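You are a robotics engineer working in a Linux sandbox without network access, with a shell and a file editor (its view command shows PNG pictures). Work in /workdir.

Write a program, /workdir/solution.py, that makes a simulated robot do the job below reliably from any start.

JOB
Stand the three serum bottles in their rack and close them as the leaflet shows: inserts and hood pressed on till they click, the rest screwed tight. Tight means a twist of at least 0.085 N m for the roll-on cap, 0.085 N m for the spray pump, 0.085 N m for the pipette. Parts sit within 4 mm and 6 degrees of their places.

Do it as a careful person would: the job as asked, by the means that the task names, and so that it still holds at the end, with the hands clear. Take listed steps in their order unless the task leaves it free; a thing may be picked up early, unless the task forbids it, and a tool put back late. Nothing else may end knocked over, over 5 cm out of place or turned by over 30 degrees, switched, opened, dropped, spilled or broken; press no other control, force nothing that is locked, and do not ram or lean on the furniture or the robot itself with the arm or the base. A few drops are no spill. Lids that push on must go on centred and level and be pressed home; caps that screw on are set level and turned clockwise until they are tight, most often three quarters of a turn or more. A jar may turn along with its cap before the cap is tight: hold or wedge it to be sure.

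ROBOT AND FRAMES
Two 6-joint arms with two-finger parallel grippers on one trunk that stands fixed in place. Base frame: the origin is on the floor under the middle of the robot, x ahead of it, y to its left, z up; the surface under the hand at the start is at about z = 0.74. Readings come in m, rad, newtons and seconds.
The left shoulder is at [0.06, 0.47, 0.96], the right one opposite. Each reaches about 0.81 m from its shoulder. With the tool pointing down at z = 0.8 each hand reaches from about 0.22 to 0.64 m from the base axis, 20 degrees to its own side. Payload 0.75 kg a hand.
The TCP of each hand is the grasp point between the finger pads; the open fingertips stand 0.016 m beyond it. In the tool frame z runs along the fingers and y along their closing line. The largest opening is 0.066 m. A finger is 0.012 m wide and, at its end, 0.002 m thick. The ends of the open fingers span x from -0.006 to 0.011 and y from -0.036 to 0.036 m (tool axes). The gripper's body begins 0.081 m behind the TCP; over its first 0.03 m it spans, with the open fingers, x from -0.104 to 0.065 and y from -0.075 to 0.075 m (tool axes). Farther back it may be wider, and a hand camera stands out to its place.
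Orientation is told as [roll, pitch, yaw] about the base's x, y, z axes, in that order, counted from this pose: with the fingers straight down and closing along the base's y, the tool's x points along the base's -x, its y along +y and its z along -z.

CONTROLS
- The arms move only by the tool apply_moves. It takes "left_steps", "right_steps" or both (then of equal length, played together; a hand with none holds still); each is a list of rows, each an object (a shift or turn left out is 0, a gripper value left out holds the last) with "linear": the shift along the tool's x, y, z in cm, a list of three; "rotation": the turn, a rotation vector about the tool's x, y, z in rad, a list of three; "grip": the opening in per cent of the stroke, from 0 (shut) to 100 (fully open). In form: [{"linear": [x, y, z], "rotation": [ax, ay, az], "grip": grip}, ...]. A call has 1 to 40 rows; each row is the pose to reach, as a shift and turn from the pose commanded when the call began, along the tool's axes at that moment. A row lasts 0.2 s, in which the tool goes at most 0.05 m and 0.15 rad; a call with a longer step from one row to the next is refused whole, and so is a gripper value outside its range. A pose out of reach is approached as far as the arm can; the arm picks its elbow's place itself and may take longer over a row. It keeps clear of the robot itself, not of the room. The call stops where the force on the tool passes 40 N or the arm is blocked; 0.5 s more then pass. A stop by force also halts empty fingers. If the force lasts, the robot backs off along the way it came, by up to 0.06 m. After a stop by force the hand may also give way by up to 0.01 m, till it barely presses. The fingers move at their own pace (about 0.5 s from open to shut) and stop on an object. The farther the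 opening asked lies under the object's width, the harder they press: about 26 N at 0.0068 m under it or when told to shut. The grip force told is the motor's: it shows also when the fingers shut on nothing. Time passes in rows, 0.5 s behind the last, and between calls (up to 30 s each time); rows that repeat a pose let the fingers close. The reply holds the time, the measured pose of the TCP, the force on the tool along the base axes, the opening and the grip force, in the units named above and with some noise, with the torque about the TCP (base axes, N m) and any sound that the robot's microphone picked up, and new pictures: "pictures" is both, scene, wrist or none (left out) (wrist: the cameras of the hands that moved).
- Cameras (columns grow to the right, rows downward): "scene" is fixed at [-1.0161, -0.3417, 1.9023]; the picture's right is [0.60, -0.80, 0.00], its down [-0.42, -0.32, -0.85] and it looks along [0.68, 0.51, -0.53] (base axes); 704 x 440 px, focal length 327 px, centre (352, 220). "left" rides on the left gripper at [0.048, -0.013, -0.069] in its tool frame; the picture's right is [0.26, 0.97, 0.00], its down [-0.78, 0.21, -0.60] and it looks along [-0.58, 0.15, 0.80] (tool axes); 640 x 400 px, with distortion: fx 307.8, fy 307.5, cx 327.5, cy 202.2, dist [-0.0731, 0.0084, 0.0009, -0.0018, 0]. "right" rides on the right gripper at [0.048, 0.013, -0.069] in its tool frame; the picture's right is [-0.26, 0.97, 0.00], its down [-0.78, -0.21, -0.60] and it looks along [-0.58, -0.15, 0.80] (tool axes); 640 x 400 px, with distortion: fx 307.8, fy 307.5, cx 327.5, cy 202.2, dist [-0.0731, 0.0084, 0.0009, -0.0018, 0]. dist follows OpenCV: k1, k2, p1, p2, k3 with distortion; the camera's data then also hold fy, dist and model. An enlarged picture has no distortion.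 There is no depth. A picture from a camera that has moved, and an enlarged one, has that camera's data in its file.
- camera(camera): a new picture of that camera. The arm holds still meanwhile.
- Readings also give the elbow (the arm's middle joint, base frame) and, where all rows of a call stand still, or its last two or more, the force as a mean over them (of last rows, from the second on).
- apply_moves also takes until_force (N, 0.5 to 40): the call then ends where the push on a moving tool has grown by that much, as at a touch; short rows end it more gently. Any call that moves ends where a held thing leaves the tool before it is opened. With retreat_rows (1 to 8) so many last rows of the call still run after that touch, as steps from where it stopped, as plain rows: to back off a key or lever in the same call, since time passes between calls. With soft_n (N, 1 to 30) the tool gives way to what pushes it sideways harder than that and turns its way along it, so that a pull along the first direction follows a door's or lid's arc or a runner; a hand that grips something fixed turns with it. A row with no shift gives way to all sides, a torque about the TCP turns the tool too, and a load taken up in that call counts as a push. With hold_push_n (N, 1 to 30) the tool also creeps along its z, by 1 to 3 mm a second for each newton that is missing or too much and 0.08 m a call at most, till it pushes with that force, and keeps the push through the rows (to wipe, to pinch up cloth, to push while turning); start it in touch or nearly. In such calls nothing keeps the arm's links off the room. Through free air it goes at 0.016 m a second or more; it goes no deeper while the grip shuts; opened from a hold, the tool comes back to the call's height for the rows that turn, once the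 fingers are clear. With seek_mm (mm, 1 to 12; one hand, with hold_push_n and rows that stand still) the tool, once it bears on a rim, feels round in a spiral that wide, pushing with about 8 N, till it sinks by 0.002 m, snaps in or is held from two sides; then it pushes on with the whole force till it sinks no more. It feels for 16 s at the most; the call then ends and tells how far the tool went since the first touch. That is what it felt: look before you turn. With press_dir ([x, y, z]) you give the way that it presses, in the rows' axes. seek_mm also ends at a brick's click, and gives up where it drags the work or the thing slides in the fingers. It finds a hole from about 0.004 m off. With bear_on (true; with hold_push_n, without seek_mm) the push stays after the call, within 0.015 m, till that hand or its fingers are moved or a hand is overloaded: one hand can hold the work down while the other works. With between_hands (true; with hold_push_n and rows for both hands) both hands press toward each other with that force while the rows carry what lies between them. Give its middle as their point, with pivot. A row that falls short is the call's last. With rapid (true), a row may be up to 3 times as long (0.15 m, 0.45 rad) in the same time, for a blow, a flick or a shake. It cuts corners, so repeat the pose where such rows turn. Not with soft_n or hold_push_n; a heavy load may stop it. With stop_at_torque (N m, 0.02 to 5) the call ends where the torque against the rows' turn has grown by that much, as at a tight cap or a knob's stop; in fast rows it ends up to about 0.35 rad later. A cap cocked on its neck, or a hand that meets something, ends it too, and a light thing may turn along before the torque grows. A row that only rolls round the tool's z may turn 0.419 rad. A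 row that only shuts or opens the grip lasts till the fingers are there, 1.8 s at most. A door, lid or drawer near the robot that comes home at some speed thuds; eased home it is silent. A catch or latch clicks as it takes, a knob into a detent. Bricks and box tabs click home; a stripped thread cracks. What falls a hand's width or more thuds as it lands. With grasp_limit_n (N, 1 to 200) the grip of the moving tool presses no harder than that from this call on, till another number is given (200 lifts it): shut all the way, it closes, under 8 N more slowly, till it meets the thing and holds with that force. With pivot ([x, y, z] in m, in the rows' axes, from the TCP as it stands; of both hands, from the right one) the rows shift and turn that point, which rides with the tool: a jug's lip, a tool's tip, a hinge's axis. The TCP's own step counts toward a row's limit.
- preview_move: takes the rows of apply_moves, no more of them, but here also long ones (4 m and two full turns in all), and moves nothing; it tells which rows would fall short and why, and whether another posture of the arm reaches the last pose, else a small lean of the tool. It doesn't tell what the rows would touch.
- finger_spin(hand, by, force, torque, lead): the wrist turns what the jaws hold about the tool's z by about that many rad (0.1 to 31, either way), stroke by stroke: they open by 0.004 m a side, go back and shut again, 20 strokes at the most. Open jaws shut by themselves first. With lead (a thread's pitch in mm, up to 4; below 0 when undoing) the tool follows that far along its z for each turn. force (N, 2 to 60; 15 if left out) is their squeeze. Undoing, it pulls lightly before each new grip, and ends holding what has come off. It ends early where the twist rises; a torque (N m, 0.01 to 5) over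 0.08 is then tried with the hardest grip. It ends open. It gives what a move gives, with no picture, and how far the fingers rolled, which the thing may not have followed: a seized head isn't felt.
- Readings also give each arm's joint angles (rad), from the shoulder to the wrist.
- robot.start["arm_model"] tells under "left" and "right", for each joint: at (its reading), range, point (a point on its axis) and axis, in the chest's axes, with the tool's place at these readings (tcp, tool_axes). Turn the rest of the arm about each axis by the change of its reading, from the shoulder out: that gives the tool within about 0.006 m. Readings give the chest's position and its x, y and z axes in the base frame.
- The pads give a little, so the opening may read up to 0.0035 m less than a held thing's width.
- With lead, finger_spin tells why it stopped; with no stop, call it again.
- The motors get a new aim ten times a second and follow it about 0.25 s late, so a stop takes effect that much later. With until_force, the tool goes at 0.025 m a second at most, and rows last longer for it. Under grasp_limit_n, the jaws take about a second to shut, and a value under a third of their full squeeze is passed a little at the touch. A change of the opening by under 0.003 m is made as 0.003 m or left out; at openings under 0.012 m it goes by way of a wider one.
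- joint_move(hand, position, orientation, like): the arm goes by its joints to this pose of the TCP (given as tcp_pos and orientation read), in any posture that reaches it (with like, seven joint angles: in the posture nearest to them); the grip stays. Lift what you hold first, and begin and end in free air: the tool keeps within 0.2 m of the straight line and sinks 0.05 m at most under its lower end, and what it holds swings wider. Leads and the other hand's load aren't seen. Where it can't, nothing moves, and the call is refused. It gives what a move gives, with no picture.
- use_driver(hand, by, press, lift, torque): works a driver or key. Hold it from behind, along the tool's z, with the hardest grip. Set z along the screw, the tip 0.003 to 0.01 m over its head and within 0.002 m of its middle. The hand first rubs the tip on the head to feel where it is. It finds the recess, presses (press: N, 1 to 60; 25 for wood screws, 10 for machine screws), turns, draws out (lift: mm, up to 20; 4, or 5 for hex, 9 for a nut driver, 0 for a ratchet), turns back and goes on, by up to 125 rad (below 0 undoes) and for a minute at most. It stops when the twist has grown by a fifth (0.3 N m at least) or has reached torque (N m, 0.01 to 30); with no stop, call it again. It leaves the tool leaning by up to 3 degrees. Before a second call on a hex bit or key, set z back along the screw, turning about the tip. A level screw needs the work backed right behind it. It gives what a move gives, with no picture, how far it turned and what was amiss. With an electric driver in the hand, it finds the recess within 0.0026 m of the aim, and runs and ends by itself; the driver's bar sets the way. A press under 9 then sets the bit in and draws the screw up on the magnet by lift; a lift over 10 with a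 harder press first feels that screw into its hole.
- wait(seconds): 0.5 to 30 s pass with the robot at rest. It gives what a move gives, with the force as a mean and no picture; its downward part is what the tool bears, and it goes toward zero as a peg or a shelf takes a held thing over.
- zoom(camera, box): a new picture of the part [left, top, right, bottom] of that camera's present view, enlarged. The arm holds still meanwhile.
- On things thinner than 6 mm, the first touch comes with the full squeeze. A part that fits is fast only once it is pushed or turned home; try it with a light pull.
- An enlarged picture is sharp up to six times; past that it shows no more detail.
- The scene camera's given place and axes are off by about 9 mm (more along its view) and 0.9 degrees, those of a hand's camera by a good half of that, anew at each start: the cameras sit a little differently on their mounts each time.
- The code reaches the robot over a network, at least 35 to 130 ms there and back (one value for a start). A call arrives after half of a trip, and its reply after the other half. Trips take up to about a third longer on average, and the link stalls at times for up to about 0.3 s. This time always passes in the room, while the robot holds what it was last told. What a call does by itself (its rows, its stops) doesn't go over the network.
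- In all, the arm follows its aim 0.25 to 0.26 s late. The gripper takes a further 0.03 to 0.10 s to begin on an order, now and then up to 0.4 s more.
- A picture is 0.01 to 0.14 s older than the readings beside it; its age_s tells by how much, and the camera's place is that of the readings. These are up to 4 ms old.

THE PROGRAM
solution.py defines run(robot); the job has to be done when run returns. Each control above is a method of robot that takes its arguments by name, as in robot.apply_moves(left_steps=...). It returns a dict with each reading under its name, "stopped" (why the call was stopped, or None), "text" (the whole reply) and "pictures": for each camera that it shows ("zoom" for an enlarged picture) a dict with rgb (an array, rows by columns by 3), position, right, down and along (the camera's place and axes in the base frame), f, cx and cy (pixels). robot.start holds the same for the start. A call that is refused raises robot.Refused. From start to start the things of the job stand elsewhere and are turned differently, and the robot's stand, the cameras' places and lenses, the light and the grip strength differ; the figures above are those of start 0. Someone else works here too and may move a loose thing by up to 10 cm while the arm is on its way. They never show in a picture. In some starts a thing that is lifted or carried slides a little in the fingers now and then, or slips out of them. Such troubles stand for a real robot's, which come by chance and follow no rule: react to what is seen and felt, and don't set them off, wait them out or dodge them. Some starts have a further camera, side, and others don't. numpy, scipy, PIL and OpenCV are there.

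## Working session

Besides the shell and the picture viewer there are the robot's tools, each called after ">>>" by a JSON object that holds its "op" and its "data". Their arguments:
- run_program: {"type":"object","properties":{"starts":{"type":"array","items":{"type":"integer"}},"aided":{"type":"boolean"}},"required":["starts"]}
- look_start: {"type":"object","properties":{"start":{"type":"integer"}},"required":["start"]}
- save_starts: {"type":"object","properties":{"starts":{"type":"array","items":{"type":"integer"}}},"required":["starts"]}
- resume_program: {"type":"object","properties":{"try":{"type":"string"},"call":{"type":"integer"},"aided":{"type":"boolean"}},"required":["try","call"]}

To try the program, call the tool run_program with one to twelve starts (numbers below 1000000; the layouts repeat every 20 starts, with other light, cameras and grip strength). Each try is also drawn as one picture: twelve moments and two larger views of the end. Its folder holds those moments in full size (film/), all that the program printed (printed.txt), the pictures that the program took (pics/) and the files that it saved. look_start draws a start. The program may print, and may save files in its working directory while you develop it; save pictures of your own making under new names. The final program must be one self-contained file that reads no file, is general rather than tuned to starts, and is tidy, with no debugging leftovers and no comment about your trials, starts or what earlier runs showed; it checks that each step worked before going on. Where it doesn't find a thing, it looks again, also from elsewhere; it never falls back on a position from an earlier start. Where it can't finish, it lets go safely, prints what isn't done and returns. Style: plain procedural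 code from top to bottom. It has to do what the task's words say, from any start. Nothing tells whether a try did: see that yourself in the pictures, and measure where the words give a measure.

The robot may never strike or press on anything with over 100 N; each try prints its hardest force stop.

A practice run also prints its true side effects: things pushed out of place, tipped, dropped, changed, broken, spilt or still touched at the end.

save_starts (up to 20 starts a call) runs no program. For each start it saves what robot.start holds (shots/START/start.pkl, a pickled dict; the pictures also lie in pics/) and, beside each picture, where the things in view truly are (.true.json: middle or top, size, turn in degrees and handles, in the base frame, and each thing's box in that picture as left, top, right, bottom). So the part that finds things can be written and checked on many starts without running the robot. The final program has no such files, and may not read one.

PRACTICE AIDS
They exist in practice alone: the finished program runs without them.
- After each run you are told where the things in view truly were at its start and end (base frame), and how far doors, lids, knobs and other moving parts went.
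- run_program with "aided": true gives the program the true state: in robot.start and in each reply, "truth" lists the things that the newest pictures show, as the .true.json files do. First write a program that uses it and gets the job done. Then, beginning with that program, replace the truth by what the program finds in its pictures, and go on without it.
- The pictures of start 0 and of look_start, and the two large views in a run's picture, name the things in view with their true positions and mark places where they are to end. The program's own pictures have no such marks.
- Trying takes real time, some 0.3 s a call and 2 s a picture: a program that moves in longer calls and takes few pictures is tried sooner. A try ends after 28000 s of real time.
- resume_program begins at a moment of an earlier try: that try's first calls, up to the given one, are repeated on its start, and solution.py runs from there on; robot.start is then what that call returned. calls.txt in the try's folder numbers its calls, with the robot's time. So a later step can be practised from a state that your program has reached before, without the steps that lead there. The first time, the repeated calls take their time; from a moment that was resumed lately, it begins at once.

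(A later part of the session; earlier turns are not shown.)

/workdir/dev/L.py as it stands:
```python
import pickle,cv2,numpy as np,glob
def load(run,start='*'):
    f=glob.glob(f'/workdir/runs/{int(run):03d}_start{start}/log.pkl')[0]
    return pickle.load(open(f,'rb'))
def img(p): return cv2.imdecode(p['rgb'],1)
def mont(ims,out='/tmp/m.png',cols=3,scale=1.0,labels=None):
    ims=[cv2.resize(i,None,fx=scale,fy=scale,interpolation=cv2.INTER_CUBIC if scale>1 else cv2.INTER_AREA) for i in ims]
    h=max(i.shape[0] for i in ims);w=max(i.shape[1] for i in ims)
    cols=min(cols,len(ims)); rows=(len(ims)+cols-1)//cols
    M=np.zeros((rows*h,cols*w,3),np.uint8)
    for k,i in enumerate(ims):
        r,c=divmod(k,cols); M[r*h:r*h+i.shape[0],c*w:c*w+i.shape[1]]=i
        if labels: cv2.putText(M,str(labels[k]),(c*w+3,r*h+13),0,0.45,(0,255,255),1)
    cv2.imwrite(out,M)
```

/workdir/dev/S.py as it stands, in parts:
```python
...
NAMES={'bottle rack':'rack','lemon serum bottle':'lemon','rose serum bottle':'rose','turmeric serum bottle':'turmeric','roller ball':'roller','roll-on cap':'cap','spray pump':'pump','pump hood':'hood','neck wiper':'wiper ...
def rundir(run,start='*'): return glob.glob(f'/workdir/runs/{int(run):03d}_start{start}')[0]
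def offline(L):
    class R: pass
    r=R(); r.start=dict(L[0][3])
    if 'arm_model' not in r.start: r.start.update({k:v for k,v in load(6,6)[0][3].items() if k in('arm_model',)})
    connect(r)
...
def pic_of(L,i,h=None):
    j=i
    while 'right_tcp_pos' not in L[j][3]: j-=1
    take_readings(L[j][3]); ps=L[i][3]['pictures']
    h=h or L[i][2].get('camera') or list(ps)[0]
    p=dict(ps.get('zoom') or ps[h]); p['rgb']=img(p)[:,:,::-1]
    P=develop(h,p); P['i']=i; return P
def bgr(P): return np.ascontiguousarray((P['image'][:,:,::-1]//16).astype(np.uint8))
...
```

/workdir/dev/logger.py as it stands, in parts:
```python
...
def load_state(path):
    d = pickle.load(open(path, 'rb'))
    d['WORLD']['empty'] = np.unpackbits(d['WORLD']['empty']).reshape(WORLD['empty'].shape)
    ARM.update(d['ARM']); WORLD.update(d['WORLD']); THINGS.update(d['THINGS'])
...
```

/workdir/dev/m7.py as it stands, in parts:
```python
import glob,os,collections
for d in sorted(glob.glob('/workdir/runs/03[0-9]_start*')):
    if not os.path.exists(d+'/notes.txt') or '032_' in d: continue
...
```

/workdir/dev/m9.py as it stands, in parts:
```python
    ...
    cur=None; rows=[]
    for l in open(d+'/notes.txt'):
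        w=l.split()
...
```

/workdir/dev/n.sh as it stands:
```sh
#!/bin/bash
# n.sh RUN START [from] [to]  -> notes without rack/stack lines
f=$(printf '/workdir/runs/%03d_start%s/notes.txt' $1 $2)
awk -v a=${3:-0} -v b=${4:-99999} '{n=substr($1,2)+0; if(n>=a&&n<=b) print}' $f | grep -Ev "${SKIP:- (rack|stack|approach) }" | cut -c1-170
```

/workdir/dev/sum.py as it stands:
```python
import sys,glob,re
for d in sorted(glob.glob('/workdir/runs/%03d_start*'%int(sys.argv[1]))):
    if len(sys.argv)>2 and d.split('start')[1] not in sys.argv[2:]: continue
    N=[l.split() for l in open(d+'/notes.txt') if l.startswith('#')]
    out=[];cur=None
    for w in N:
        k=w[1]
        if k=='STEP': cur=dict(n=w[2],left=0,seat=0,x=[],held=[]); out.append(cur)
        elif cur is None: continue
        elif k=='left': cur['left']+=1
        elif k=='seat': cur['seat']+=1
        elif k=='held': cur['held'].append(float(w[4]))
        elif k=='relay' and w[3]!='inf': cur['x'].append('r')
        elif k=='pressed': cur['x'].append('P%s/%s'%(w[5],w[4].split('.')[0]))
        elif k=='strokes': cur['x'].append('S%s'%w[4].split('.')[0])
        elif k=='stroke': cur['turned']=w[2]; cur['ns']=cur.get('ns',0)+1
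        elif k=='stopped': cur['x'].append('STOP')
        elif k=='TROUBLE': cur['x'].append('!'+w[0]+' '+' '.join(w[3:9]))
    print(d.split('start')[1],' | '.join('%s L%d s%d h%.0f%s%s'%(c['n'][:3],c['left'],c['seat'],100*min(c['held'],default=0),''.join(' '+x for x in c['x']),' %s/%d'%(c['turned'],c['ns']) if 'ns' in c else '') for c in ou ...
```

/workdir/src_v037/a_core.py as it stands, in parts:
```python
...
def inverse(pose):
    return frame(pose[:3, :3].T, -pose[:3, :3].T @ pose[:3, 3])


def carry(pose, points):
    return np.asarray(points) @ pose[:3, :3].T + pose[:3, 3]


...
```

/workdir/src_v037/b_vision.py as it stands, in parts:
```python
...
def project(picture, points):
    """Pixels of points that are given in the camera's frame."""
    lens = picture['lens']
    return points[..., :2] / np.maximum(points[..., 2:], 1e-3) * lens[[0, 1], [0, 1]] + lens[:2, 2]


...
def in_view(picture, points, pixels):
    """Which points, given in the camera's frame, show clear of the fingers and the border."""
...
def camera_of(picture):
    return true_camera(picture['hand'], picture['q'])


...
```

>>> {"op": "run_program", "data": {"starts": [76,79,84,88,89,90,91,92,93,95,96,97], "aided": true}}

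```text
start 76: the program ran to its end; ended at 1982 s after 1111 calls; force stops 0; side effects: none; picture: runs/037_start76/film.png
truly, at the start (base frame, m): bottle rack middle [0.471, -0.193, 0.757], turned -92.0 degrees; lemon serum bottle middle [0.321, -0.041, 0.776], turned -89.0 degrees; rose serum bottle middle [0.46, 0.046, 0.776], turned 27.0 degrees; turmeric serum bottle middle [0.564, -0.036, 0.776], turned -17.0 degrees; roller ball middle [0.591, -0.21, 0.749], turned -44.0 degrees; roll-on cap middle [0.395, -0.113, 0.753], turned -26.0 degrees; spray pump middle [0.32, -0.242, 0.753], turned -41.0 degrees; pump hood middle [0.599, -0.148, 0.753], turned -92.0 degrees; neck wiper middle [0.41, -0.035, 0.746], turned 128.0 degrees; pipette middle [0.449, -0.45, 0.753], turned 122.0 degrees; honey pot middle [0.35, 0.165, 0.766], turned -90.0 degrees; flour pot middle [0.44, 0.165, 0.763], turned -90.0 degrees; juice beaker middle [0.35, 0.245, 0.765], turned -90.0 degrees; cork stopper middle [0.525, 0.165, 0.75], turned -90.0 degrees; strainer middle [0.45, 0.245, 0.75], turned -90.0 degrees; pipette block middle [0.46, -0.34, 0.766], turned -90.0 degrees
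truly, at the end (base frame, m): bottle rack middle [0.471, -0.193, 0.757], turned -92.0 degrees; lemon serum bottle middle [0.473, -0.133, 0.788], turned -94.0 degrees; rose serum bottle middle [0.471, -0.193, 0.788], turned 176.0 degrees; turmeric serum bottle middle [0.469, -0.253, 0.788], turned 175.0 degrees; roll-on cap middle [0.473, -0.133, 0.827], turned -60.0 degrees; spray pump middle [0.471, -0.193, 0.807], turned -67.0 degrees; pump hood middle [0.471, -0.193, 0.841], turned -79.0 degrees; pipette middle [0.469, -0.253, 0.811], turned -34.0 degrees; cut lemon middle [0.325, 0.35, 0.757], turned -90.0 degrees; spoon rest middle [0.33, 0.545, 0.747], turned -90.0 degrees; pipette block middle [0.46, -0.34, 0.766], turned -90.0 degrees; mask board middle [0.475, 0.45, 0.76], turned -90.0 degrees; juice beaker middle [0.35, 0.245, 0.765], turned -90.0 degrees; strainer middle [0.45, 0.245, 0.75], turned -90.0 degrees; honey pot middle [0.35, 0.165, 0.766], turned -90.0 degrees; paste bowl middle [0.445, 0.69, 0.764], turned -90.0 degrees
All three bottles stand closed in the rack.

start 79: the program ran to its end; ended at 1954 s after 1089 calls; force stops 0; side effects: none; picture: runs/037_start79/film.png
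truly, at the start (base frame, m): bottle rack middle [0.47, -0.22, 0.757], turned -90.0 degrees; lemon serum bottle middle [0.434, -0.064, 0.776], turned 53.0 degrees; rose serum bottle middle [0.513, -0.006, 0.776], turned 110.0 degrees; turmeric serum bottle middle [0.379, -0.157, 0.776], turned -64.0 degrees; roller ball middle [0.429, 0.024, 0.749], turned 134.0 degrees; roll-on cap middle [0.545, -0.323, 0.753], turned 114.0 degrees; spray pump middle [0.321, -0.248, 0.753], turned -67.0 degrees; pump hood middle [0.577, -0.204, 0.753], turned -36.0 degrees; neck wiper middle [0.325, -0.062, 0.746], turned -54.0 degrees; pipette middle [0.366, -0.504, 0.753], turned -57.0 degrees; honey pot middle [0.35, 0.115, 0.766], turned -90.0 degrees; flour pot middle [0.44, 0.115, 0.763], turned -90.0 degrees; juice beaker middle [0.35, 0.195, 0.765], turned -90.0 degrees; strainer middle [0.45, 0.195, 0.75], turned -90.0 degrees; cork stopper middle [0.525, 0.115, 0.75], turned -90.0 degrees; pipette block middle [0.46, -0.39, 0.766], turned -90.0 degrees
truly, at the end (base frame, m): bottle rack middle [0.47, -0.22, 0.757], turned -90.0 degrees; lemon serum bottle middle [0.47, -0.16, 0.788], turned 87.0 degrees; rose serum bottle middle [0.47, -0.22, 0.788], turned -92.0 degrees; turmeric serum bottle middle [0.47, -0.28, 0.788], turned -3.0 degrees; roller ball middle [0.47, -0.16, 0.828], turned 119.0 degrees; roll-on cap middle [0.47, -0.16, 0.827], turned -55.0 degrees; spray pump middle [0.47, -0.22, 0.807], turned -175.0 degrees; pump hood middle [0.47, -0.22, 0.841], turned -52.0 degrees; pipette middle [0.47, -0.28, 0.811], turned -34.0 degrees; stirring spoon middle [0.331, 0.49, 0.761], turned -90.0 degrees; spoon rest middle [0.33, 0.495, 0.747], turned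 -90.0 degrees; pipette block middle [0.46, -0.39, 0.766], turned -90.0 degrees; mask board middle [0.475, 0.4, 0.76], turned -90.0 degrees; juice beaker middle [0.35, 0.195, 0.765], turned -90.0 degrees; paste bowl middle [0.445, 0.64, 0.764], turned -90.0 degrees; round brush middle [0.575, 0.613, 0.81], turned -90.0 degrees
All three bottles stand closed in the rack.

start 84: the program ran to its end; ended at 2975 s after 1580 calls; force stops 0; side effects: none; picture: runs/037_start84/film.png
truly, at the start (base frame, m): bottle rack middle [0.438, -0.201, 0.757], turned 103.0 degrees; lemon serum bottle middle [0.401, 0.107, 0.776], turned -173.0 degrees; rose serum bottle middle [0.582, -0.175, 0.776], turned -65.0 degrees; turmeric serum bottle middle [0.321, -0.072, 0.776], turned -49.0 degrees; roll-on cap middle [0.487, -0.062, 0.753], turned 114.0 degrees; spray pump middle [0.571, -0.268, 0.753], turned -55.0 degrees; pump hood middle [0.577, 0.002, 0.753], turned -47.0 degrees; pipette middle [0.522, -0.445, 0.753], turned 87.0 degrees; honey pot middle [0.35, 0.165, 0.766], turned -90.0 degrees; flour pot middle [0.44, 0.165, 0.763], turned -90.0 degrees; juice beaker middle [0.35, 0.245, 0.765], turned -90.0 degrees; pipette block middle [0.46, -0.34, 0.766], turned -90.0 degrees; cork stopper middle [0.525, 0.165, 0.75], turned -90.0 degrees; strainer middle [0.45, 0.245, 0.75], turned -90.0 degrees; cut lemon middle [0.325, 0.35, 0.757], turned -90.0 degrees
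truly, at the end (base frame, m): bottle rack middle [0.438, -0.201, 0.757], turned 103.0 degrees; lemon serum bottle middle [0.452, -0.259, 0.788], turned -80.0 degrees; rose serum bottle middle [0.438, -0.201, 0.788], turned -78.0 degrees; turmeric serum bottle middle [0.424, -0.142, 0.788], turned 10.0 degrees; roll-on cap middle [0.452, -0.259, 0.827], turned -15.0 degrees; spray pump middle [0.438, -0.201, 0.807], turned -168.0 degrees; pump hood middle [0.438, -0.201, 0.842], turned -80.0 degrees; pipette middle [0.424, -0.142, 0.811], turned 115.0 degrees; stirring spoon middle [0.331, 0.54, 0.761], turned -90.0 degrees; cut lemon middle [0.325, 0.35, 0.757], turned -90.0 degrees; pipette block middle [0.46, -0.34, 0.766], turned -90.0 degrees; spoon rest middle [0.33, 0.545, 0.747], turned -90.0 degrees; mask board middle [0.475, 0.45, 0.76], turned -90.0 degrees; juice beaker middle [0.35, 0.245, 0.765], turned -90.0 degrees; strainer middle [0.45, 0.245, 0.75], turned -90.0 degrees; honey pot middle [0.35, 0.165, 0.766], turned -90.0 degrees
The lemon has slipped out of the fingers.
The turmeric has slipped out of the fingers.
The turmeric has slipped out of the fingers.
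All three bottles stand closed in the rack.

start 88: the program ran to its end; ended at 2298 s after 1350 calls; force stops 0; side effects: none; picture: runs/037_start88/film.png
truly, at the start (base frame, m): bottle rack middle [0.479, -0.215, 0.757], turned 39.0 degrees; lemon serum bottle middle [0.324, -0.143, 0.776], turned 97.0 degrees; rose serum bottle middle [0.524, 0.051, 0.776], turned 164.0 degrees; turmeric serum bottle middle [0.555, -0.067, 0.776], turned 2.0 degrees; roller ball middle [0.348, -0.354, 0.749], turned 16.0 degrees; roll-on cap middle [0.42, 0.064, 0.753], turned 132.0 degrees; spray pump middle [0.296, -0.228, 0.753], turned 61.0 degrees; pump hood middle [0.507, -0.047, 0.753], turned -94.0 degrees; pipette middle [0.424, -0.062, 0.753], turned -141.0 degrees; stirring spoon middle [0.331, 0.54, 0.761], turned -90.0 degrees; spoon rest middle [0.33, 0.545, 0.747], turned -90.0 degrees; paste bowl middle [0.445, 0.69, 0.764], turned -90.0 degrees; mask board middle [0.475, 0.45, 0.76], turned -90.0 degrees; round brush middle [0.575, 0.663, 0.81], turned -90.0 degrees; pipette block middle [0.46, -0.34, 0.766], turned -90.0 degrees; tool block middle [0.575, 0.695, 0.76], turned -90.0 degrees
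truly, at the end (base frame, m): bottle rack middle [0.479, -0.215, 0.757], turned 39.0 degrees; lemon serum bottle middle [0.432, -0.252, 0.788], turned 126.0 degrees; rose serum bottle middle [0.48, -0.215, 0.788], turned 128.0 degrees; turmeric serum bottle middle [0.526, -0.177, 0.788], turned 36.0 degrees; roller ball middle [0.432, -0.252, 0.828], turned 8.0 degrees; roll-on cap middle [0.432, -0.252, 0.827], turned 105.0 degrees; spray pump middle [0.48, -0.215, 0.807], turned 121.0 degrees; pump hood middle [0.48, -0.215, 0.842], turned -100.0 degrees; pipette middle [0.526, -0.177, 0.811], turned 156.0 degrees; stirring spoon middle [0.331, 0.54, 0.761], turned -90.0 degrees; cut lemon middle [0.325, 0.35, 0.757], turned -90.0 degrees; spoon rest middle [0.33, 0.545, 0.747], turned -90.0 degrees; pipette block middle [0.46, -0.34, 0.766], turned -90.0 degrees; mask board middle [0.475, 0.45, 0.76], turned -90.0 degrees; juice beaker middle [0.35, 0.245, 0.765], turned -90.0 degrees; strainer middle [0.45, 0.245, 0.75], turned -90.0 degrees
All three bottles stand closed in the rack.

start 89: the program ran to its end; ended at 2137 s after 1177 calls; force stops 0; side effects: none; picture: runs/037_start89/film.png
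truly, at the start (base frame, m): bottle rack middle [0.494, -0.144, 0.757], turned 75.0 degrees; lemon serum bottle middle [0.372, -0.001, 0.776], turned -40.0 degrees; rose serum bottle middle [0.321, 0.101, 0.776], turned -102.0 degrees; turmeric serum bottle middle [0.329, -0.079, 0.776], turned 9.0 degrees; roller ball middle [0.344, -0.285, 0.749], turned 149.0 degrees; roll-on cap middle [0.599, -0.011, 0.753], turned -50.0 degrees; spray pump middle [0.611, -0.331, 0.753], turned 88.0 degrees; pump hood middle [0.307, -0.194, 0.753], turned -120.0 degrees; neck wiper middle [0.309, 0.02, 0.746], turned -2.0 degrees; pipette middle [0.38, -0.165, 0.753], turned -101.0 degrees; honey pot middle [0.35, 0.165, 0.766], turned -90.0 degrees; flour pot middle [0.44, 0.165, 0.763], turned -90.0 degrees; juice beaker middle [0.35, 0.245, 0.765], turned -90.0 degrees; cork stopper middle [0.525, 0.165, 0.75], turned -90.0 degrees; strainer middle [0.45, 0.245, 0.75], turned -90.0 degrees; reamer cone middle [0.55, 0.245, 0.764], turned -90.0 degrees
truly, at the end (base frame, m): bottle rack middle [0.494, -0.145, 0.757], turned 75.0 degrees; lemon serum bottle middle [0.478, -0.202, 0.788], turned -18.0 degrees; rose serum bottle middle [0.495, -0.145, 0.788], turned -107.0 degrees; turmeric serum bottle middle [0.51, -0.087, 0.788], turned -18.0 degrees; roll-on cap middle [0.478, -0.202, 0.827], turned -57.0 degrees; spray pump middle [0.495, -0.145, 0.807], turned 161.0 degrees; pump hood middle [0.495, -0.145, 0.841], turned -125.0 degrees; pipette middle [0.51, -0.087, 0.811], turned 147.0 degrees; pipette block middle [0.46, -0.34, 0.766], turned -90.0 degrees; mask board middle [0.475, 0.45, 0.76], turned -90.0 degrees; juice beaker middle [0.35, 0.245, 0.765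], turned -90.0 degrees; round brush middle [0.575, 0.663, 0.81], turned -90.0 degrees; flour pot middle [0.44, 0.165, 0.763], turned -90.0 degrees
All three bottles stand closed in the rack.

start 90: the program ran to its end; ended at 2470 s after 1423 calls; force stops 0; side effects: none; picture: runs/037_start90/film.png
truly, at the start (base frame, m): bottle rack middle [0.46, -0.244, 0.757], turned -106.0 degrees; lemon serum bottle middle [0.479, -0.077, 0.776], turned -152.0 degrees; rose serum bottle middle [0.447, -0.014, 0.776], turned 94.0 degrees; turmeric serum bottle middle [0.578, -0.121, 0.776], turned 16.0 degrees; roller ball middle [0.455, 0.042, 0.749], turned -1.0 degrees; roll-on cap middle [0.593, -0.186, 0.753], turned 122.0 degrees; spray pump middle [0.325, -0.293, 0.753], turned 133.0 degrees; neck wiper middle [0.385, -0.096, 0.746], turned 149.0 degrees; pipette middle [0.315, -0.393, 0.753], turned 13.0 degrees; honey pot middle [0.35, 0.115, 0.766], turned -90.0 degrees; juice beaker middle [0.35, 0.195, 0.765], turned -90.0 degrees; flour pot middle [0.44, 0.115, 0.763], turned -90.0 degrees; pipette block middle [0.46, -0.39, 0.766], turned -90.0 degrees; strainer middle [0.45, 0.195, 0.75], turned -90.0 degrees; cork stopper middle [0.525, 0.115, 0.75], turned -90.0 degrees; cut lemon middle [0.325, 0.3, 0.757], turned -90.0 degrees
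truly, at the end (base frame, m): bottle rack middle [0.46, -0.244, 0.757], turned -106.0 degrees; lemon serum bottle middle [0.477, -0.187, 0.788], turned -109.0 degrees; rose serum bottle middle [0.46, -0.244, 0.788], turned 72.0 degrees; turmeric serum bottle middle [0.444, -0.302, 0.788], turned 71.0 degrees; roller ball middle [0.477, -0.187, 0.828], turned 70.0 degrees; roll-on cap middle [0.477, -0.187, 0.827], turned 116.0 degrees; spray pump middle [0.46, -0.244, 0.807], turned -30.0 degrees; pump hood middle [0.46, -0.244, 0.842], turned -90.0 degrees; pipette middle [0.444, -0.302, 0.811], turned 3.0 degrees; stirring spoon middle [0.331, 0.49, 0.761], turned -90.0 degrees; pipette block middle [0.46, -0.39, 0.766], turned -90.0 degrees; spoon rest middle [0.33, 0.495, 0.747], turned -90.0 degrees; mask board middle [0.475, 0.4, 0.76], turned -90.0 degrees; paste bowl middle [0.445, 0.64, 0.764], turned -90.0 degrees; juice beaker middle [0.35, 0.195, 0.765], turned -90.0 degrees; round brush middle [0.575, 0.613, 0.81], turned -90.0 degrees
The roller does not go into its place.
All three bottles stand closed in the rack.

start 91: the program ran to its end; ended at 2122 s after 1252 calls; force stops 0; side effects: none; picture: runs/037_start91/film.png
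truly, at the start (base frame, m): bottle rack middle [0.487, -0.223, 0.757], turned -90.0 degrees; lemon serum bottle middle [0.311, -0.248, 0.776], turned -148.0 degrees; rose serum bottle middle [0.466, -0.03, 0.776], turned 88.0 degrees; turmeric serum bottle middle [0.322, -0.124, 0.776], turned 174.0 degrees; roller ball middle [0.399, -0.026, 0.749], turned -15.0 degrees; roll-on cap middle [0.574, -0.383, 0.753], turned -55.0 degrees; pump hood middle [0.352, -0.372, 0.753], turned -31.0 degrees; neck wiper middle [0.37, -0.243, 0.746], turned -146.0 degrees; pipette middle [0.591, -0.275, 0.753], turned -94.0 degrees; pipette block middle [0.46, -0.44, 0.766], turned -90.0 degrees; honey pot middle [0.35, 0.065, 0.766], turned -90.0 degrees; juice beaker middle [0.35, 0.145, 0.765], turned -90.0 degrees; flour pot middle [0.44, 0.065, 0.763], turned -90.0 degrees; strainer middle [0.45, 0.145, 0.75], turned -90.0 degrees; cut lemon middle [0.325, 0.25, 0.757], turned -90.0 degrees; cork stopper middle [0.525, 0.065, 0.75], turned -90.0 degrees
truly, at the end (base frame, m): bottle rack middle [0.487, -0.223, 0.757], turned -90.0 degrees; lemon serum bottle middle [0.487, -0.163, 0.788], turned -93.0 degrees; rose serum bottle middle [0.487, -0.223, 0.788], turned -1.0 degrees; turmeric serum bottle middle [0.487, -0.283, 0.788], turned 177.0 degrees; roller ball middle [0.487, -0.163, 0.828], turned 103.0 degrees; roll-on cap middle [0.487, -0.163, 0.827], turned 117.0 degrees; spray pump middle [0.487, -0.223, 0.807], turned -85.0 degrees; pump hood middle [0.487, -0.223, 0.841], turned -15.0 degrees; neck wiper middle [0.487, -0.283, 0.822], turned -164.0 degrees; pipette middle [0.487, -0.283, 0.811], turned -44.0 degrees; pipette block middle [0.46, -0.44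, 0.766], turned -90.0 degrees; mask board middle [0.475, 0.35, 0.76], turned -90.0 degrees; paste bowl middle [0.445, 0.59, 0.764], turned -90.0 degrees; cut lemon middle [0.325, 0.25, 0.757], turned -90.0 degrees; juice beaker middle [0.35, 0.145, 0.765], turned -90.0 degrees; tool block middle [0.575, 0.595, 0.76], turned -90.0 degrees
All three bottles stand closed in the rack.

start 92: the program ran to its end; ended at 2395 s after 1344 calls; force stops 0; side effects: none; picture: runs/037_start92/film.png
truly, at the start (base frame, m): bottle rack middle [0.566, -0.173, 0.757], turned 82.0 degrees; lemon serum bottle middle [0.422, 0.101, 0.776], turned 71.0 degrees; rose serum bottle middle [0.464, -0.031, 0.776], turned 75.0 degrees; turmeric serum bottle middle [0.324, -0.013, 0.776], turned -37.0 degrees; roll-on cap middle [0.545, 0.001, 0.753], turned -139.0 degrees; spray pump middle [0.407, -0.13, 0.753], turned 27.0 degrees; pump hood middle [0.474, 0.056, 0.753], turned 152.0 degrees; pipette middle [0.403, -0.04, 0.753], turned -65.0 degrees; honey pot middle [0.35, 0.165, 0.766], turned -90.0 degrees; flour pot middle [0.44, 0.165, 0.763], turned -90.0 degrees; juice beaker middle [0.35, 0.245, 0.765], turned -90.0 degrees; cork stopper middle [0.525, 0.165, 0.75], turned -90.0 degrees; strainer middle [0.45, 0.245, 0.75], turned -90.0 degrees; pipette block middle [0.46, -0.34, 0.766], turned -90.0 degrees; reamer cone middle [0.55, 0.245, 0.764], turned -90.0 degrees; cut lemon middle [0.325, 0.35, 0.757], turned -90.0 degrees
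truly, at the end (base frame, m): bottle rack middle [0.566, -0.173, 0.757], turned 82.0 degrees; lemon serum bottle middle [0.558, -0.232, 0.788], turned 79.0 degrees; rose serum bottle middle [0.566, -0.173, 0.788], turned -10.0 degrees; turmeric serum bottle middle [0.574, -0.113, 0.788], turned -101.0 degrees; roll-on cap middle [0.558, -0.232, 0.827], turned -84.0 degrees; pump hood middle [0.566, -0.173, 0.841], turned 131.0 degrees; pipette middle [0.574, -0.113, 0.811], turned 154.0 degrees; stirring spoon middle [0.331, 0.54, 0.761], turned -90.0 degrees; cut lemon middle [0.325, 0.35, 0.757], turned -90.0 degrees; spoon rest middle [0.33, 0.545, 0.747], turned -90.0 degrees; pipette block middle [0.46, -0.34, 0.766], turned -90.0 degrees; mask board middle [0.475, 0.45, 0.76], turned -90.0 degrees; juice beaker middle [0.35, 0.245, 0.765], turned -90.0 degrees; strainer middle [0.45, 0.245, 0.75], turned -90.0 degrees; honey pot middle [0.35, 0.165, 0.766], turned -90.0 degrees; reamer cone middle [0.55, 0.245, 0.764], turned -90.0 degrees
The pump is no longer where it was.
The pipette cannot be reached to screw it on.
All three bottles stand closed in the rack.

start 93: the program ran to its end; ended at 2348 s after 1333 calls; force stops 0; side effects: none; picture: runs/037_start93/film.png
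truly, at the start (base frame, m): bottle rack middle [0.47, -0.17, 0.757], turned -90.0 degrees; lemon serum bottle middle [0.346, -0.404, 0.776], turned 173.0 degrees; rose serum bottle middle [0.55, -0.019, 0.776], turned -32.0 degrees; turmeric serum bottle middle [0.367, -0.184, 0.776], turned -89.0 degrees; roller ball middle [0.337, 0.02, 0.749], turned 174.0 degrees; roll-on cap middle [0.553, -0.157, 0.753], turned -8.0 degrees; spray pump middle [0.377, -0.277, 0.753], turned 2.0 degrees; pump hood middle [0.565, -0.309, 0.753], turned 110.0 degrees; honey pot middle [0.35, 0.165, 0.766], turned -90.0 degrees; flour pot middle [0.44, 0.165, 0.763], turned -90.0 degrees; pipette block middle [0.46, -0.34, 0.766], turned -90.0 degrees; juice beaker middle [0.35, 0.245, 0.765], turned -90.0 degrees; cork stopper middle [0.525, 0.165, 0.75], turned -90.0 degrees; strainer middle [0.45, 0.245, 0.75], turned -90.0 degrees; cut lemon middle [0.325, 0.35, 0.757], turned -90.0 degrees; serum leaflet middle [0.73, -0.088, 0.873], turned -101.0 degrees
truly, at the end (base frame, m): bottle rack middle [0.47, -0.17, 0.757], turned -90.0 degrees; lemon serum bottle middle [0.47, -0.11, 0.788], turned -93.0 degrees; rose serum bottle middle [0.47, -0.17, 0.788], turned -92.0 degrees; turmeric serum bottle middle [0.47, -0.23, 0.788], turned -3.0 degrees; roller ball middle [0.47, -0.11, 0.828], turned 131.0 degrees; roll-on cap middle [0.47, -0.11, 0.827], turned 149.0 degrees; spray pump middle [0.47, -0.17, 0.807], turned -100.0 degrees; pump hood middle [0.47, -0.17, 0.841], turned -70.0 degrees; pipette middle [0.47, -0.23, 0.811], turned -41.0 degrees; pipette block middle [0.46, -0.34, 0.766], turned -90.0 degrees; mask board middle [0.475, 0.45, 0.76], turned -90.0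 degrees; juice beaker middle [0.35, 0.245, 0.765], turned -90.0 degrees; honey pot middle [0.35, 0.165, 0.766], turned -90.0 degrees; round brush middle [0.575, 0.663, 0.81], turned -90.0 degrees; flour pot middle [0.44, 0.165, 0.763], turned -90.0 degrees
The turmeric does not go into its place.
All three bottles stand closed in the rack.

start 95: the program ran to its end; ended at 2115 s after 1240 calls; force stops 0; side effects: none; picture: runs/037_start95/film.png
truly, at the start (base frame, m): bottle rack middle [0.483, -0.123, 0.757], turned -85.0 degrees; lemon serum bottle middle [0.402, 0.033, 0.776], turned 77.0 degrees; rose serum bottle middle [0.35, -0.248, 0.776], turned 102.0 degrees; turmeric serum bottle middle [0.518, 0.048, 0.776], turned 39.0 degrees; roller ball middle [0.297, 0.001, 0.749], turned -121.0 degrees; roll-on cap middle [0.53, -0.275, 0.753], turned -117.0 degrees; spray pump middle [0.368, -0.13, 0.753], turned 58.0 degrees; pump hood middle [0.324, -0.327, 0.753], turned 76.0 degrees; pipette middle [0.326, -0.385, 0.753], turned 8.0 degrees; honey pot middle [0.35, 0.165, 0.766], turned -90.0 degrees; flour pot middle [0.44, 0.165, 0.763], turned -90.0 degrees; pipette block middle [0.46, -0.34, 0.766], turned -90.0 degrees; juice beaker middle [0.35, 0.245, 0.765], turned -90.0 degrees; cork stopper middle [0.525, 0.165, 0.75], turned -90.0 degrees; strainer middle [0.45, 0.245, 0.75], turned -90.0 degrees; reamer cone middle [0.55, 0.245, 0.764], turned -90.0 degrees
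truly, at the end (base frame, m): bottle rack middle [0.483, -0.122, 0.757], turned -85.0 degrees; lemon serum bottle middle [0.478, -0.063, 0.788], turned 93.0 degrees; rose serum bottle middle [0.483, -0.122, 0.788], turned 95.0 degrees; turmeric serum bottle middle [0.489, -0.182, 0.788], turned 93.0 degrees; roll-on cap middle [0.478, -0.063, 0.827], turned -62.0 degrees; spray pump middle [0.483, -0.122, 0.807], turned -92.0 degrees; pump hood middle [0.483, -0.122, 0.841], turned 67.0 degrees; neck wiper middle [0.489, -0.182, 0.822], turned 25.0 degrees; pipette middle [0.489, -0.182, 0.811], turned -29.0 degrees; stirring spoon middle [0.331, 0.54, 0.761], turned -90.0 degrees; cut lemon middle [0.325, 0.35, 0.757], turned -90.0 degrees; pipette block middle [0.46, -0.34, 0.766], turned -90.0 degrees; spoon rest middle [0.33, 0.545, 0.747], turned -90.0 degrees; mask board middle [0.475, 0.45, 0.76], turned -90.0 degrees; juice beaker middle [0.35, 0.245, 0.765], turned -90.0 degrees; strainer middle [0.45, 0.245, 0.75], turned -90.0 degrees
All three bottles stand closed in the rack.

start 96: the program ran to its end; ended at 2105 s after 1176 calls; force stops 0; side effects: none; picture: runs/037_start96/film.png
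truly, at the start (base frame, m): bottle rack middle [0.471, -0.193, 0.757], turned -92.0 degrees; lemon serum bottle middle [0.321, -0.041, 0.776], turned -89.0 degrees; rose serum bottle middle [0.46, 0.046, 0.776], turned 27.0 degrees; turmeric serum bottle middle [0.564, -0.036, 0.776], turned -17.0 degrees; roller ball middle [0.591, -0.21, 0.749], turned -44.0 degrees; roll-on cap middle [0.395, -0.113, 0.753], turned -26.0 degrees; spray pump middle [0.32, -0.242, 0.753], turned -41.0 degrees; pump hood middle [0.599, -0.148, 0.753], turned -92.0 degrees; neck wiper middle [0.41, -0.035, 0.746], turned 128.0 degrees; pipette middle [0.449, -0.45, 0.753], turned 122.0 degrees; honey pot middle [0.35, 0.165, 0.766], turned -90.0 degrees; flour pot middle [0.44, 0.165, 0.763], turned -90.0 degrees; pipette block middle [0.46, -0.34, 0.766], turned -90.0 degrees; juice beaker middle [0.35, 0.245, 0.765], turned -90.0 degrees; cork stopper middle [0.525, 0.165, 0.75], turned -90.0 degrees; strainer middle [0.45, 0.245, 0.75], turned -90.0 degrees
truly, at the end (base frame, m): bottle rack middle [0.471, -0.193, 0.757], turned -92.0 degrees; lemon serum bottle middle [0.473, -0.133, 0.788], turned -95.0 degrees; rose serum bottle middle [0.471, -0.193, 0.788], turned 177.0 degrees; turmeric serum bottle middle [0.469, -0.253, 0.788], turned 176.0 degrees; roll-on cap middle [0.473, -0.133, 0.827], turned -38.0 degrees; spray pump middle [0.471, -0.193, 0.807], turned -73.0 degrees; pump hood middle [0.471, -0.193, 0.842], turned -79.0 degrees; pipette middle [0.469, -0.253, 0.811], turned -3.0 degrees; stirring spoon middle [0.331, 0.54, 0.761], turned -90.0 degrees; cut lemon middle [0.325, 0.35, 0.757], turned -90.0 degrees; spoon rest middle [0.33, 0.545, 0.747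], turned -90.0 degrees; pipette block middle [0.46, -0.34, 0.766], turned -90.0 degrees; mask board middle [0.475, 0.45, 0.76], turned -90.0 degrees; juice beaker middle [0.35, 0.245, 0.765], turned -90.0 degrees; strainer middle [0.45, 0.245, 0.75], turned -90.0 degrees; honey pot middle [0.35, 0.165, 0.766], turned -90.0 degrees
The wiper is no longer where it was.
All three bottles stand closed in the rack.

start 97: the program ran to its end; ended at 3054 s after 992 calls; force stops 0; side effects: none; picture: runs/037_start97/film.png
truly, at the start (base frame, m): bottle rack middle [0.498, -0.195, 0.757], turned -180.0 degrees; lemon serum bottle middle [0.536, -0.1, 0.776], turned 70.0 degrees; rose serum bottle middle [0.434, -0.078, 0.776], turned 113.0 degrees; turmeric serum bottle middle [0.315, -0.174, 0.776], turned -17.0 degrees; roller ball middle [0.313, -0.098, 0.749], turned -145.0 degrees; roll-on cap middle [0.427, -0.45, 0.753], turned 115.0 degrees; spray pump middle [0.34, -0.239, 0.753], turned 169.0 degrees; pump hood middle [0.439, 0.013, 0.753], turned -54.0 degrees; neck wiper middle [0.291, 0.05, 0.746], turned -169.0 degrees; pipette middle [0.516, -0.015, 0.753], turned 93.0 degrees; honey pot middle [0.35, 0.165, 0.766], turned -90.0 degrees; flour pot middle [0.44, 0.165, 0.763], turned -90.0 degrees; pipette block middle [0.46, -0.34, 0.766], turned -90.0 degrees; juice beaker middle [0.35, 0.245, 0.765], turned -90.0 degrees; cork stopper middle [0.525, 0.165, 0.75], turned -90.0 degrees; strainer middle [0.45, 0.245, 0.75], turned -90.0 degrees
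truly, at the end (base frame, m): bottle rack middle [0.498, -0.195, 0.757], turned -180.0 degrees; lemon serum bottle middle [0.559, -0.195, 0.788], turned 0.0 degrees; rose serum bottle middle [0.498, -0.195, 0.788], turned 90.0 degrees; turmeric serum bottle middle [0.288, -0.104, 0.761], turned 23.0 degrees; roller ball middle [0.384, -0.142, 0.749], turned -42.0 degrees; roll-on cap middle [0.427, -0.45, 0.753], turned 115.0 degrees; spray pump middle [0.34, -0.239, 0.753], turned 169.0 degrees; pump hood middle [0.439, 0.013, 0.753], turned -54.0 degrees; neck wiper middle [0.291, 0.05, 0.746], turned -169.0 degrees; pipette middle [0.516, -0.015, 0.753], turned 93.0 degrees; cut lemon middle [0.325, 0.35, 0.757], turned -90.0 degrees; pipette block middle [0.46, -0.34, 0.766], turned -90.0 degrees; spoon rest middle [0.33, 0.545, 0.747], turned -90.0 degrees; mask board middle [0.475, 0.45, 0.76], turned -90.0 degrees; juice beaker middle [0.35, 0.245, 0.765], turned -90.0 degrees; strainer middle [0.45, 0.245, 0.75], turned -90.0 degrees
The turmeric has slipped out of the fingers.
The turmeric was not found.
The turmeric was not found.
The turmeric was not found.
The turmeric was not found.
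The turmeric was not found.
The turmeric was not found.
The turmeric was not found.
Not done: turmeric, roller, wiper, cap, pump, hood, pipette
```

```bash
cd /workdir; cd dev; python3 sum.py 37 | cut -c1-420; ./n.sh 37 97 | tail -40; cat m10.py
```

```text
76 ros L1 s2 h90 | lem L2 s2 h94 | tur L1 s2 h93 r | rol L1 s2 h97 r P17/0 | wip L1 s2 h96 P23/0 | cap L2 s4 h99 r S0 12.9/5 | pum L2 s4 h88 r S0 12.6/5 | hoo L2 s2 h89 P23/0 | pip L2 s4 h97 r S0 12.6/5
79 ros L2 s2 h95 | lem L1 s2 h89 | tur L3 s2 h92 | rol L1 s2 h94 r P20/0 | wip L1 s2 h91 P17/0 | cap L2 s4 h96 r S0 12.7/5 | pum L2 s4 h96 r S0 12.6/5 | hoo L2 s2 h93 P26/0 | pip L2 s4 h93 S0 12.5/8
84 ros L2 s2 h88 | lem L0 s0 h91 r !#245 lemon has slipped out of the | lem L1 s2 h91 r | tur L0 s0 h80 !#380 turmeric has slipped out of the | tur L0 s0 h74 r !#448 turmeric has slipped out of the | tur L3 s2 h78 r r | rol L7 s2 h92 r P14/0 | wip L1 s2 h94 P20/0 | cap L2 s4 h97 r S0 12.8/7 | pum L2 s4 h84 r S0 12.6/5 | hoo L2 s2 h95 r P17/0 | pip L2 s4 h98 r S0 13.0/5
88 ros L1 s2 h90 r | lem L2 s2 h94 | tur L10 s2 h88 | rol L1 s2 h90 r P20/0 | wip L1 s2 h100 P23/0 | cap L2 s4 h95 r S0 12.8/6 | pum L2 s4 h92 S0 12.7/8 | hoo L2 s2 h92 P14/0 | pip L2 s4 h97 r S0 12.8/6
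89 ros L6 s2 h86 | lem L1 s2 h94 | tur L1 s2 h88 | rol L1 s2 h86 r P20/0 | wip L1 s2 h92 P23/10 | cap L2 s5 h94 r S0 12.8/5 | pum L2 s4 h80 r S0 12.6/5 | hoo L3 s2 h97 P23/0 | pip L2 s4 h96 r S10 12.8/10
90 ros L1 s2 h86 | lem L1 s2 h91 | tur L1 s2 h84 | rol L16 s0 h97 r !#476 roller does not go into its | rol L1 s2 h85 r P20/0 | wip L1 s2 h94 P26/0 | cap L2 s4 h97 r S0 12.6/7 | pum L2 s4 h82 r S0 12.5/5 | hoo L2 s2 h92 P20/0 | pip L2 s4 h95 r S0 12.8/6
91 ros L1 s2 h84 | lem L2 s2 h88 | tur L4 s2 h89 | rol L1 s2 h84 r P20/0 | wip L1 s2 h96 P29/0 | cap L2 s4 h99 S0 12.8/6 | pum L2 s4 h80 r S0 12.7/7 | hoo L2 s2 h94 P17/0 | pip L2 s4 h89 S0 12.7/7
92 ros L2 s2 h93 | lem L1 s2 h90 r | tur L1 s2 h89 | rol L1 s2 h88 P20/0 | wip L1 s2 h99 P17/22 | cap L2 s4 h97 S0 13.0/6 | pum L0 s0 h86 r !#713 pump is no longer where it | pum L2 s4 h88 r S10 12.7/10 | hoo L2 s2 h98 P20/10 | pip L2 s2 h98 !#1134 pipette cannot be reached to screw | pip L0 s4 h0 S16 13.4/15
93 ros L1 s2 h86 | lem L1 s2 h91 | tur L16 s0 h78 !#403 turmeric does not go into its | tur L3 s2 h80 | rol L1 s2 h90 r P17/0 | wip L1 s2 h92 P20/0 | cap L2 s4 h98 r S0 12.9/5 | pum L2 s4 h77 r S0 12.9/5 | hoo L2 s2 h96 P17/0 | pip L2 s4 h92 r S0 12.6/7
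95 ros L1 s2 h91 | lem L4 s2 h85 | tur L4 s2 h89 r | rol L1 s2 h88 r P23/10 | wip L1 s2 h93 P20/0 | cap L2 s4 h94 r S10 13.4/11 | pum L2 s4 h81 r S0 12.8/5 | hoo L2 s3 h93 | pip L2 s4 h94 r S0 12.6/5
96 ros L4 s2 h84 | lem L4 s2 h87 | tur L1 s2 h87 r | rol L1 s2 h95 r P23/0 | wip L0 s0 h0 !#435 wiper is no longer where it | wip L1 s2 h92 P17/0 | cap L2 s6 h92 r S0 12.7/5 | pum L2 s4 h71 r S0 12.5/5 | hoo L2 s2 h93 P17/0 | pip L2 s4 h94 r S0 12.6/5
97 ros L2 s2 h93 | lem L1 s2 h92 | tur L0 s0 h86 !#262 turmeric has slipped out of the | tur L0 s0 h0 !#365 turmeric was not found | tur L0 s0 h0 !#471 turmeric was not found | tur L0 s0 h0 !#575 turmeric was not found | tur L0 s0 h0 !#678 turmeric was not found | tur L0 s0 h0 !#782 turmeric was not found | tur L0 s0 h0 !#888 turmeric was not found | tur L0 s0 h0 !#988 turmeric was not found
#135 STEP rose
#146 inspect rose 0.84 1.00 [430.6,-81.9,740.5]
#146 direct rose 0.18 right -0.00
#157 held rose 31.3 0.93 [0.9,0.1,0.0,-13.7]
#160 held rose 31.3 0.94 [-0.0,-0.0,0.1,1.8]
#163 held rose 31.3 0.95 [0.1,0.0,-0.0,-0.9]
#168 left rose 19.0 [-0.3,0.0] 18.5 ros@[500,-195,806] y90 t1 ros@[500,-195,806] y90 t1
#171 held rose 31.3 0.93 [0.0,0.0,-0.1,-1.3]
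#180 left rose 19.0 [-0.2,-0.3] 0.28 ros@[499,-195,788] y90 t1 ros@[499,-195,788] y90 t1
#185 seat rose 0.99 1.00 [-1.0,0.3,-0.1] 0.44 ros@[498,-195,788] y90 t0
#188 seat rose 0.97 1.00 [-0.9,0.3,0.3] 0.78 ros@[498,-195,788] y90 t0
#188 STEP lemon
#198 inspect lemon 0.82 1.00 [532.1,-104.6,741.2]
#198 direct lemon 0.63 right -9.0
#213 held lemon 31.1 0.92 [0.6,-0.0,-1.5,-14.6]
#216 held lemon 31.1 0.93 [-0.0,-0.0,0.1,2.1]
#219 held lemon 31.1 0.94 [-0.0,0.1,0.0,0.9]
#232 left lemon 19.0 [-0.3,0.0] 1.51 lem@[559,-195,788] y0 t1 lem@[559,-195,788] y0 t1
#237 seat lemon 0.96 1.00 [0.3,1.2,0.6] 1.32 lem@[559,-195,788] y0 t0
#240 seat lemon 0.95 0.99 [0.1,0.8,0.3] 0.80 lem@[559,-195,788] y0 t0
#240 STEP turmeric
#250 inspect turmeric 0.83 0.94 [309.9,-176.0,739.5]
#250 direct turmeric 0.17 right -0.00
#261 held turmeric 31.1 0.86 [0.1,-0.1,0.3,-1.5]
#262 TROUBLE the turmeric has slipped out of the fingers 
#265 STEP turmeric
#365 TROUBLE the turmeric was not found 
#368 STEP turmeric
#471 TROUBLE the turmeric was not found 
#474 STEP turmeric
#575 TROUBLE the turmeric was not found 
#578 STEP turmeric
#678 TROUBLE the turmeric was not found 
#681 STEP turmeric
#782 TROUBLE the turmeric was not found 
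#785 STEP turmeric
#888 TROUBLE the turmeric was not found 
#891 STEP turmeric
#988 TROUBLE the turmeric was not found 
from S import *
import sys
run,st,name=int(sys.argv[1]),int(sys.argv[2]),sys.argv[3]; a,b=map(int,sys.argv[4:6])
L=load(run,st); last=None
for i,l in enumerate(L[:b]):
    for t in l[3].get('truth') or []:
        if NAMES.get(t['name'])==name and i>=a:
            k=(tuple(np.round(np.array(t['centre'])*1000).astype(int).tolist()),int(t['yaw']),t['tilt'])
            if last is None or np.abs(np.subtract(k[0],last[0])).max()>2 or abs(k[2]-last[2])>2: print(i,(l[1] or '')[-24:],k); last=k
```

```bash
cd /workdir/dev; python3 m10.py 37 97 turmeric 250 1000; python3 m10.py 37 97 roller 0 1000; cat > q1.py <<'EOF'
from S import *
L=load(37,97); offline(L); load_state(glob.glob(rundir(37,97)+'/st_turmeric_265*')[0])
P=[]
for i in range(266,365):
    if L[i][0]=='apply_moves' and L[i][3]['pictures']:
        p=pic_of(L,i); c=carry(inverse(camera_of(p)),np.array([[0.288,-0.104,0.761]])); px=project(p,c)
        if in_view(p,c,px)[0]: P.append((c[0,2],p,px[0]))
print([(p['i'],round(d,2)) for d,p,_ in P])
out=[]
for d,p,px in sorted(P,key=lambda a:a[0])[:6]:
    half=0.08*p['lens'][0,0]/d; k=200/half
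    out.append(cv2.warpAffine(bgr(p),np.array([[k,0,200-k*px[0]],[0,k,200-k*px[1]]]),(400,400),flags=cv2.INTER_CUBIC))
while len(out)<6: out.append(out[0]*0)
cv2.imwrite('/tmp/a.png',np.vstack([np.hstack(out[:3]),np.hstack(out[3:])]))
EOF
python3 q1.py
```

```text
250 h/locate/inspect/enlarge ((315, -174, 776), -17, 0)
259 /fetch/pick/slide/follow ((314, -174, 806), -18, 0)
262 tep/set_on/travel/follow ((287, -102, 764), 20, 87)
263 free_hands/relax/follow ((288, -104, 761), 23, 91)
0  ((313, -98, 749), -145, 90)
262 tep/set_on/travel/follow ((323, -95, 749), -40, 94)
263 free_hands/relax/follow ((382, -140, 749), -42, 90)
[(273, np.float64(0.21)), (280, np.float64(0.33)), (288, np.float64(0.25)), (327, np.float64(0.26)), (343, np.float64(0.49)), (360, np.float64(0.6)), (362, np.float64(0.55))]
```

View /tmp/a.png

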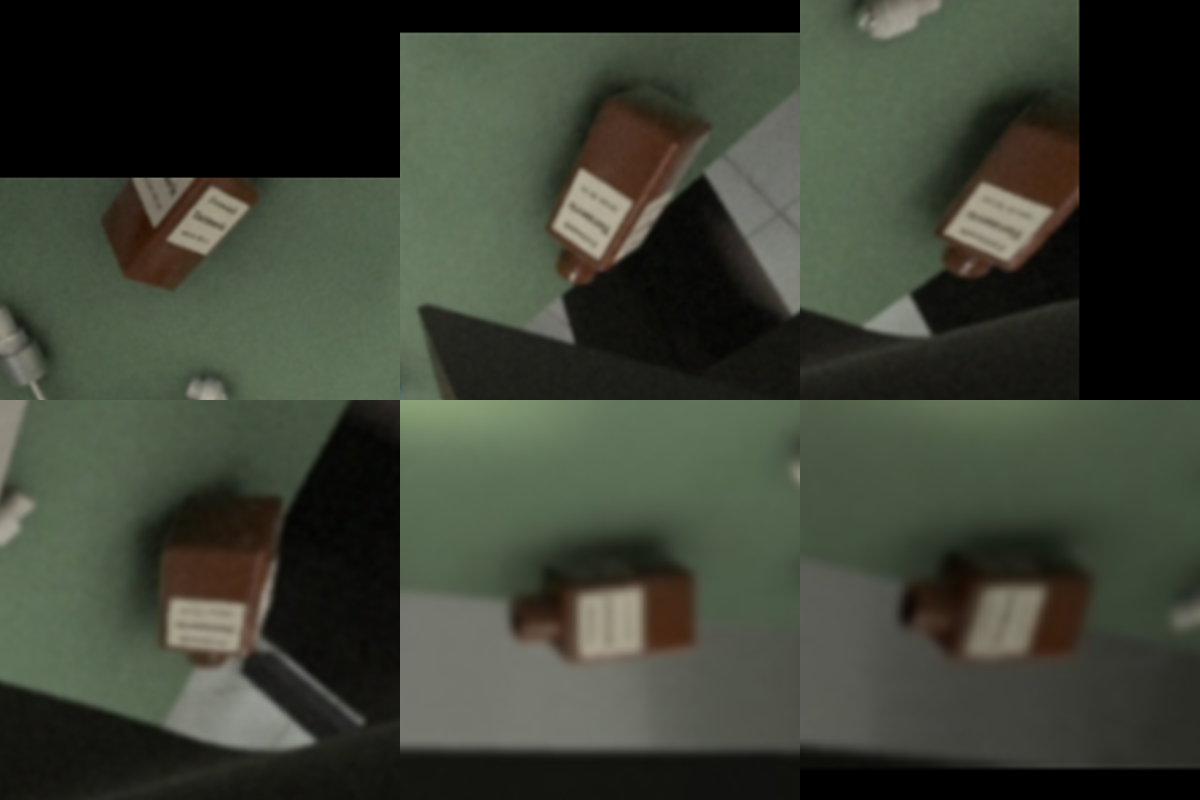

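```bash
cd /workdir/dev; cat > q2.py <<'EOF'
from S import *
import os
for d in sorted(glob.glob('/workdir/runs/03[0-9]_start*')):
    if not os.path.exists(d+'/notes.txt') or '032_' in d: continue
    ev=[(int(l.split()[0][1:]),l.split()[3]) for l in open(d+'/notes.txt') if 'has slipped' in l]
    if not ev: continue
    L=pickle.load(open(d+'/log.pkl','rb'))
    for i,name in ev:
        n2=name
        if name=='neck': continue
        T=[(j,t) for j,l in enumerate(L) for t in l[3].get('truth') or [] if NAMES.get(t['name'])==name]
        before=[t for j,t in T if j<i][-1:]; after=[t for j,t in T if i+4<j<i+40]
        f=lambda t:(np.round(np.array(t['centre'])*1000).astype(int).tolist(),int(t['tilt']))
        print(os.path.basename(d)[1:].replace('_start',':'),i,name,L[i][1][-26:],[f(t) for t in before],[f(t) for t in after[-1:]])
EOF
python3 q2.py
```

```text
31:41 161 rose _step/set_on/travel/follow [([405, -107, 798], 1)] [([428, -13, 756], 90)]
33:57 217 lemon _step/set_on/travel/follow [([534, -101, 798], 1)] [([516, -40, 756], 90)]
33:58 162 rose lay/lay_down/travel/follow [([383, -136, 803], 0)] [([425, -86, 756], 90)]
33:73 206 lemon ep/fetch/pick/slide/follow [([346, -404, 776], 0)] [([469, -110, 808], 1)]
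33:73 341 roller lay/lay_down/travel/follow [([337, 19, 774], 90)] [([472, -113, 846], 1)]
34:57 354 turmeric lay/lay_down/travel/follow [([351, -42, 785], 90)] [([278, -119, 756], 90)]
35:79 156 rose _step/set_on/travel/follow [([511, -8, 793], 1)] [([508, -68, 756], 90)]
35:79 237 rose _step/set_on/travel/follow [([464, -508, 805], 0)] [([465, -504, 784], 89)]
35:87 374 turmeric lay/lay_down/travel/follow [([592, -5, 800], 0)] [([502, 93, 756], 90)]
36:57 293 turmeric _step/set_on/travel/follow [([314, -175, 805], 0)] [([366, -134, 786], 90)]
36:81 221 lemon _step/set_on/travel/follow [([586, -156, 800], 1)] [([592, -142, 756], 90)]
37:84 245 lemon _step/set_on/travel/follow [([365, 5, 799], 1)] [([390, -43, 756], 90)]
37:84 380 turmeric _step/set_on/travel/follow [([321, -72, 805], 0)] [([354, -451, 807], 1)]
37:84 448 turmeric _step/set_on/travel/follow [([356, -454, 806], 0)] [([383, -523, 780], 90)]
37:97 262 turmeric _step/set_on/travel/follow [([314, -173, 806], 0)] [([288, -104, 761], 91)]
```

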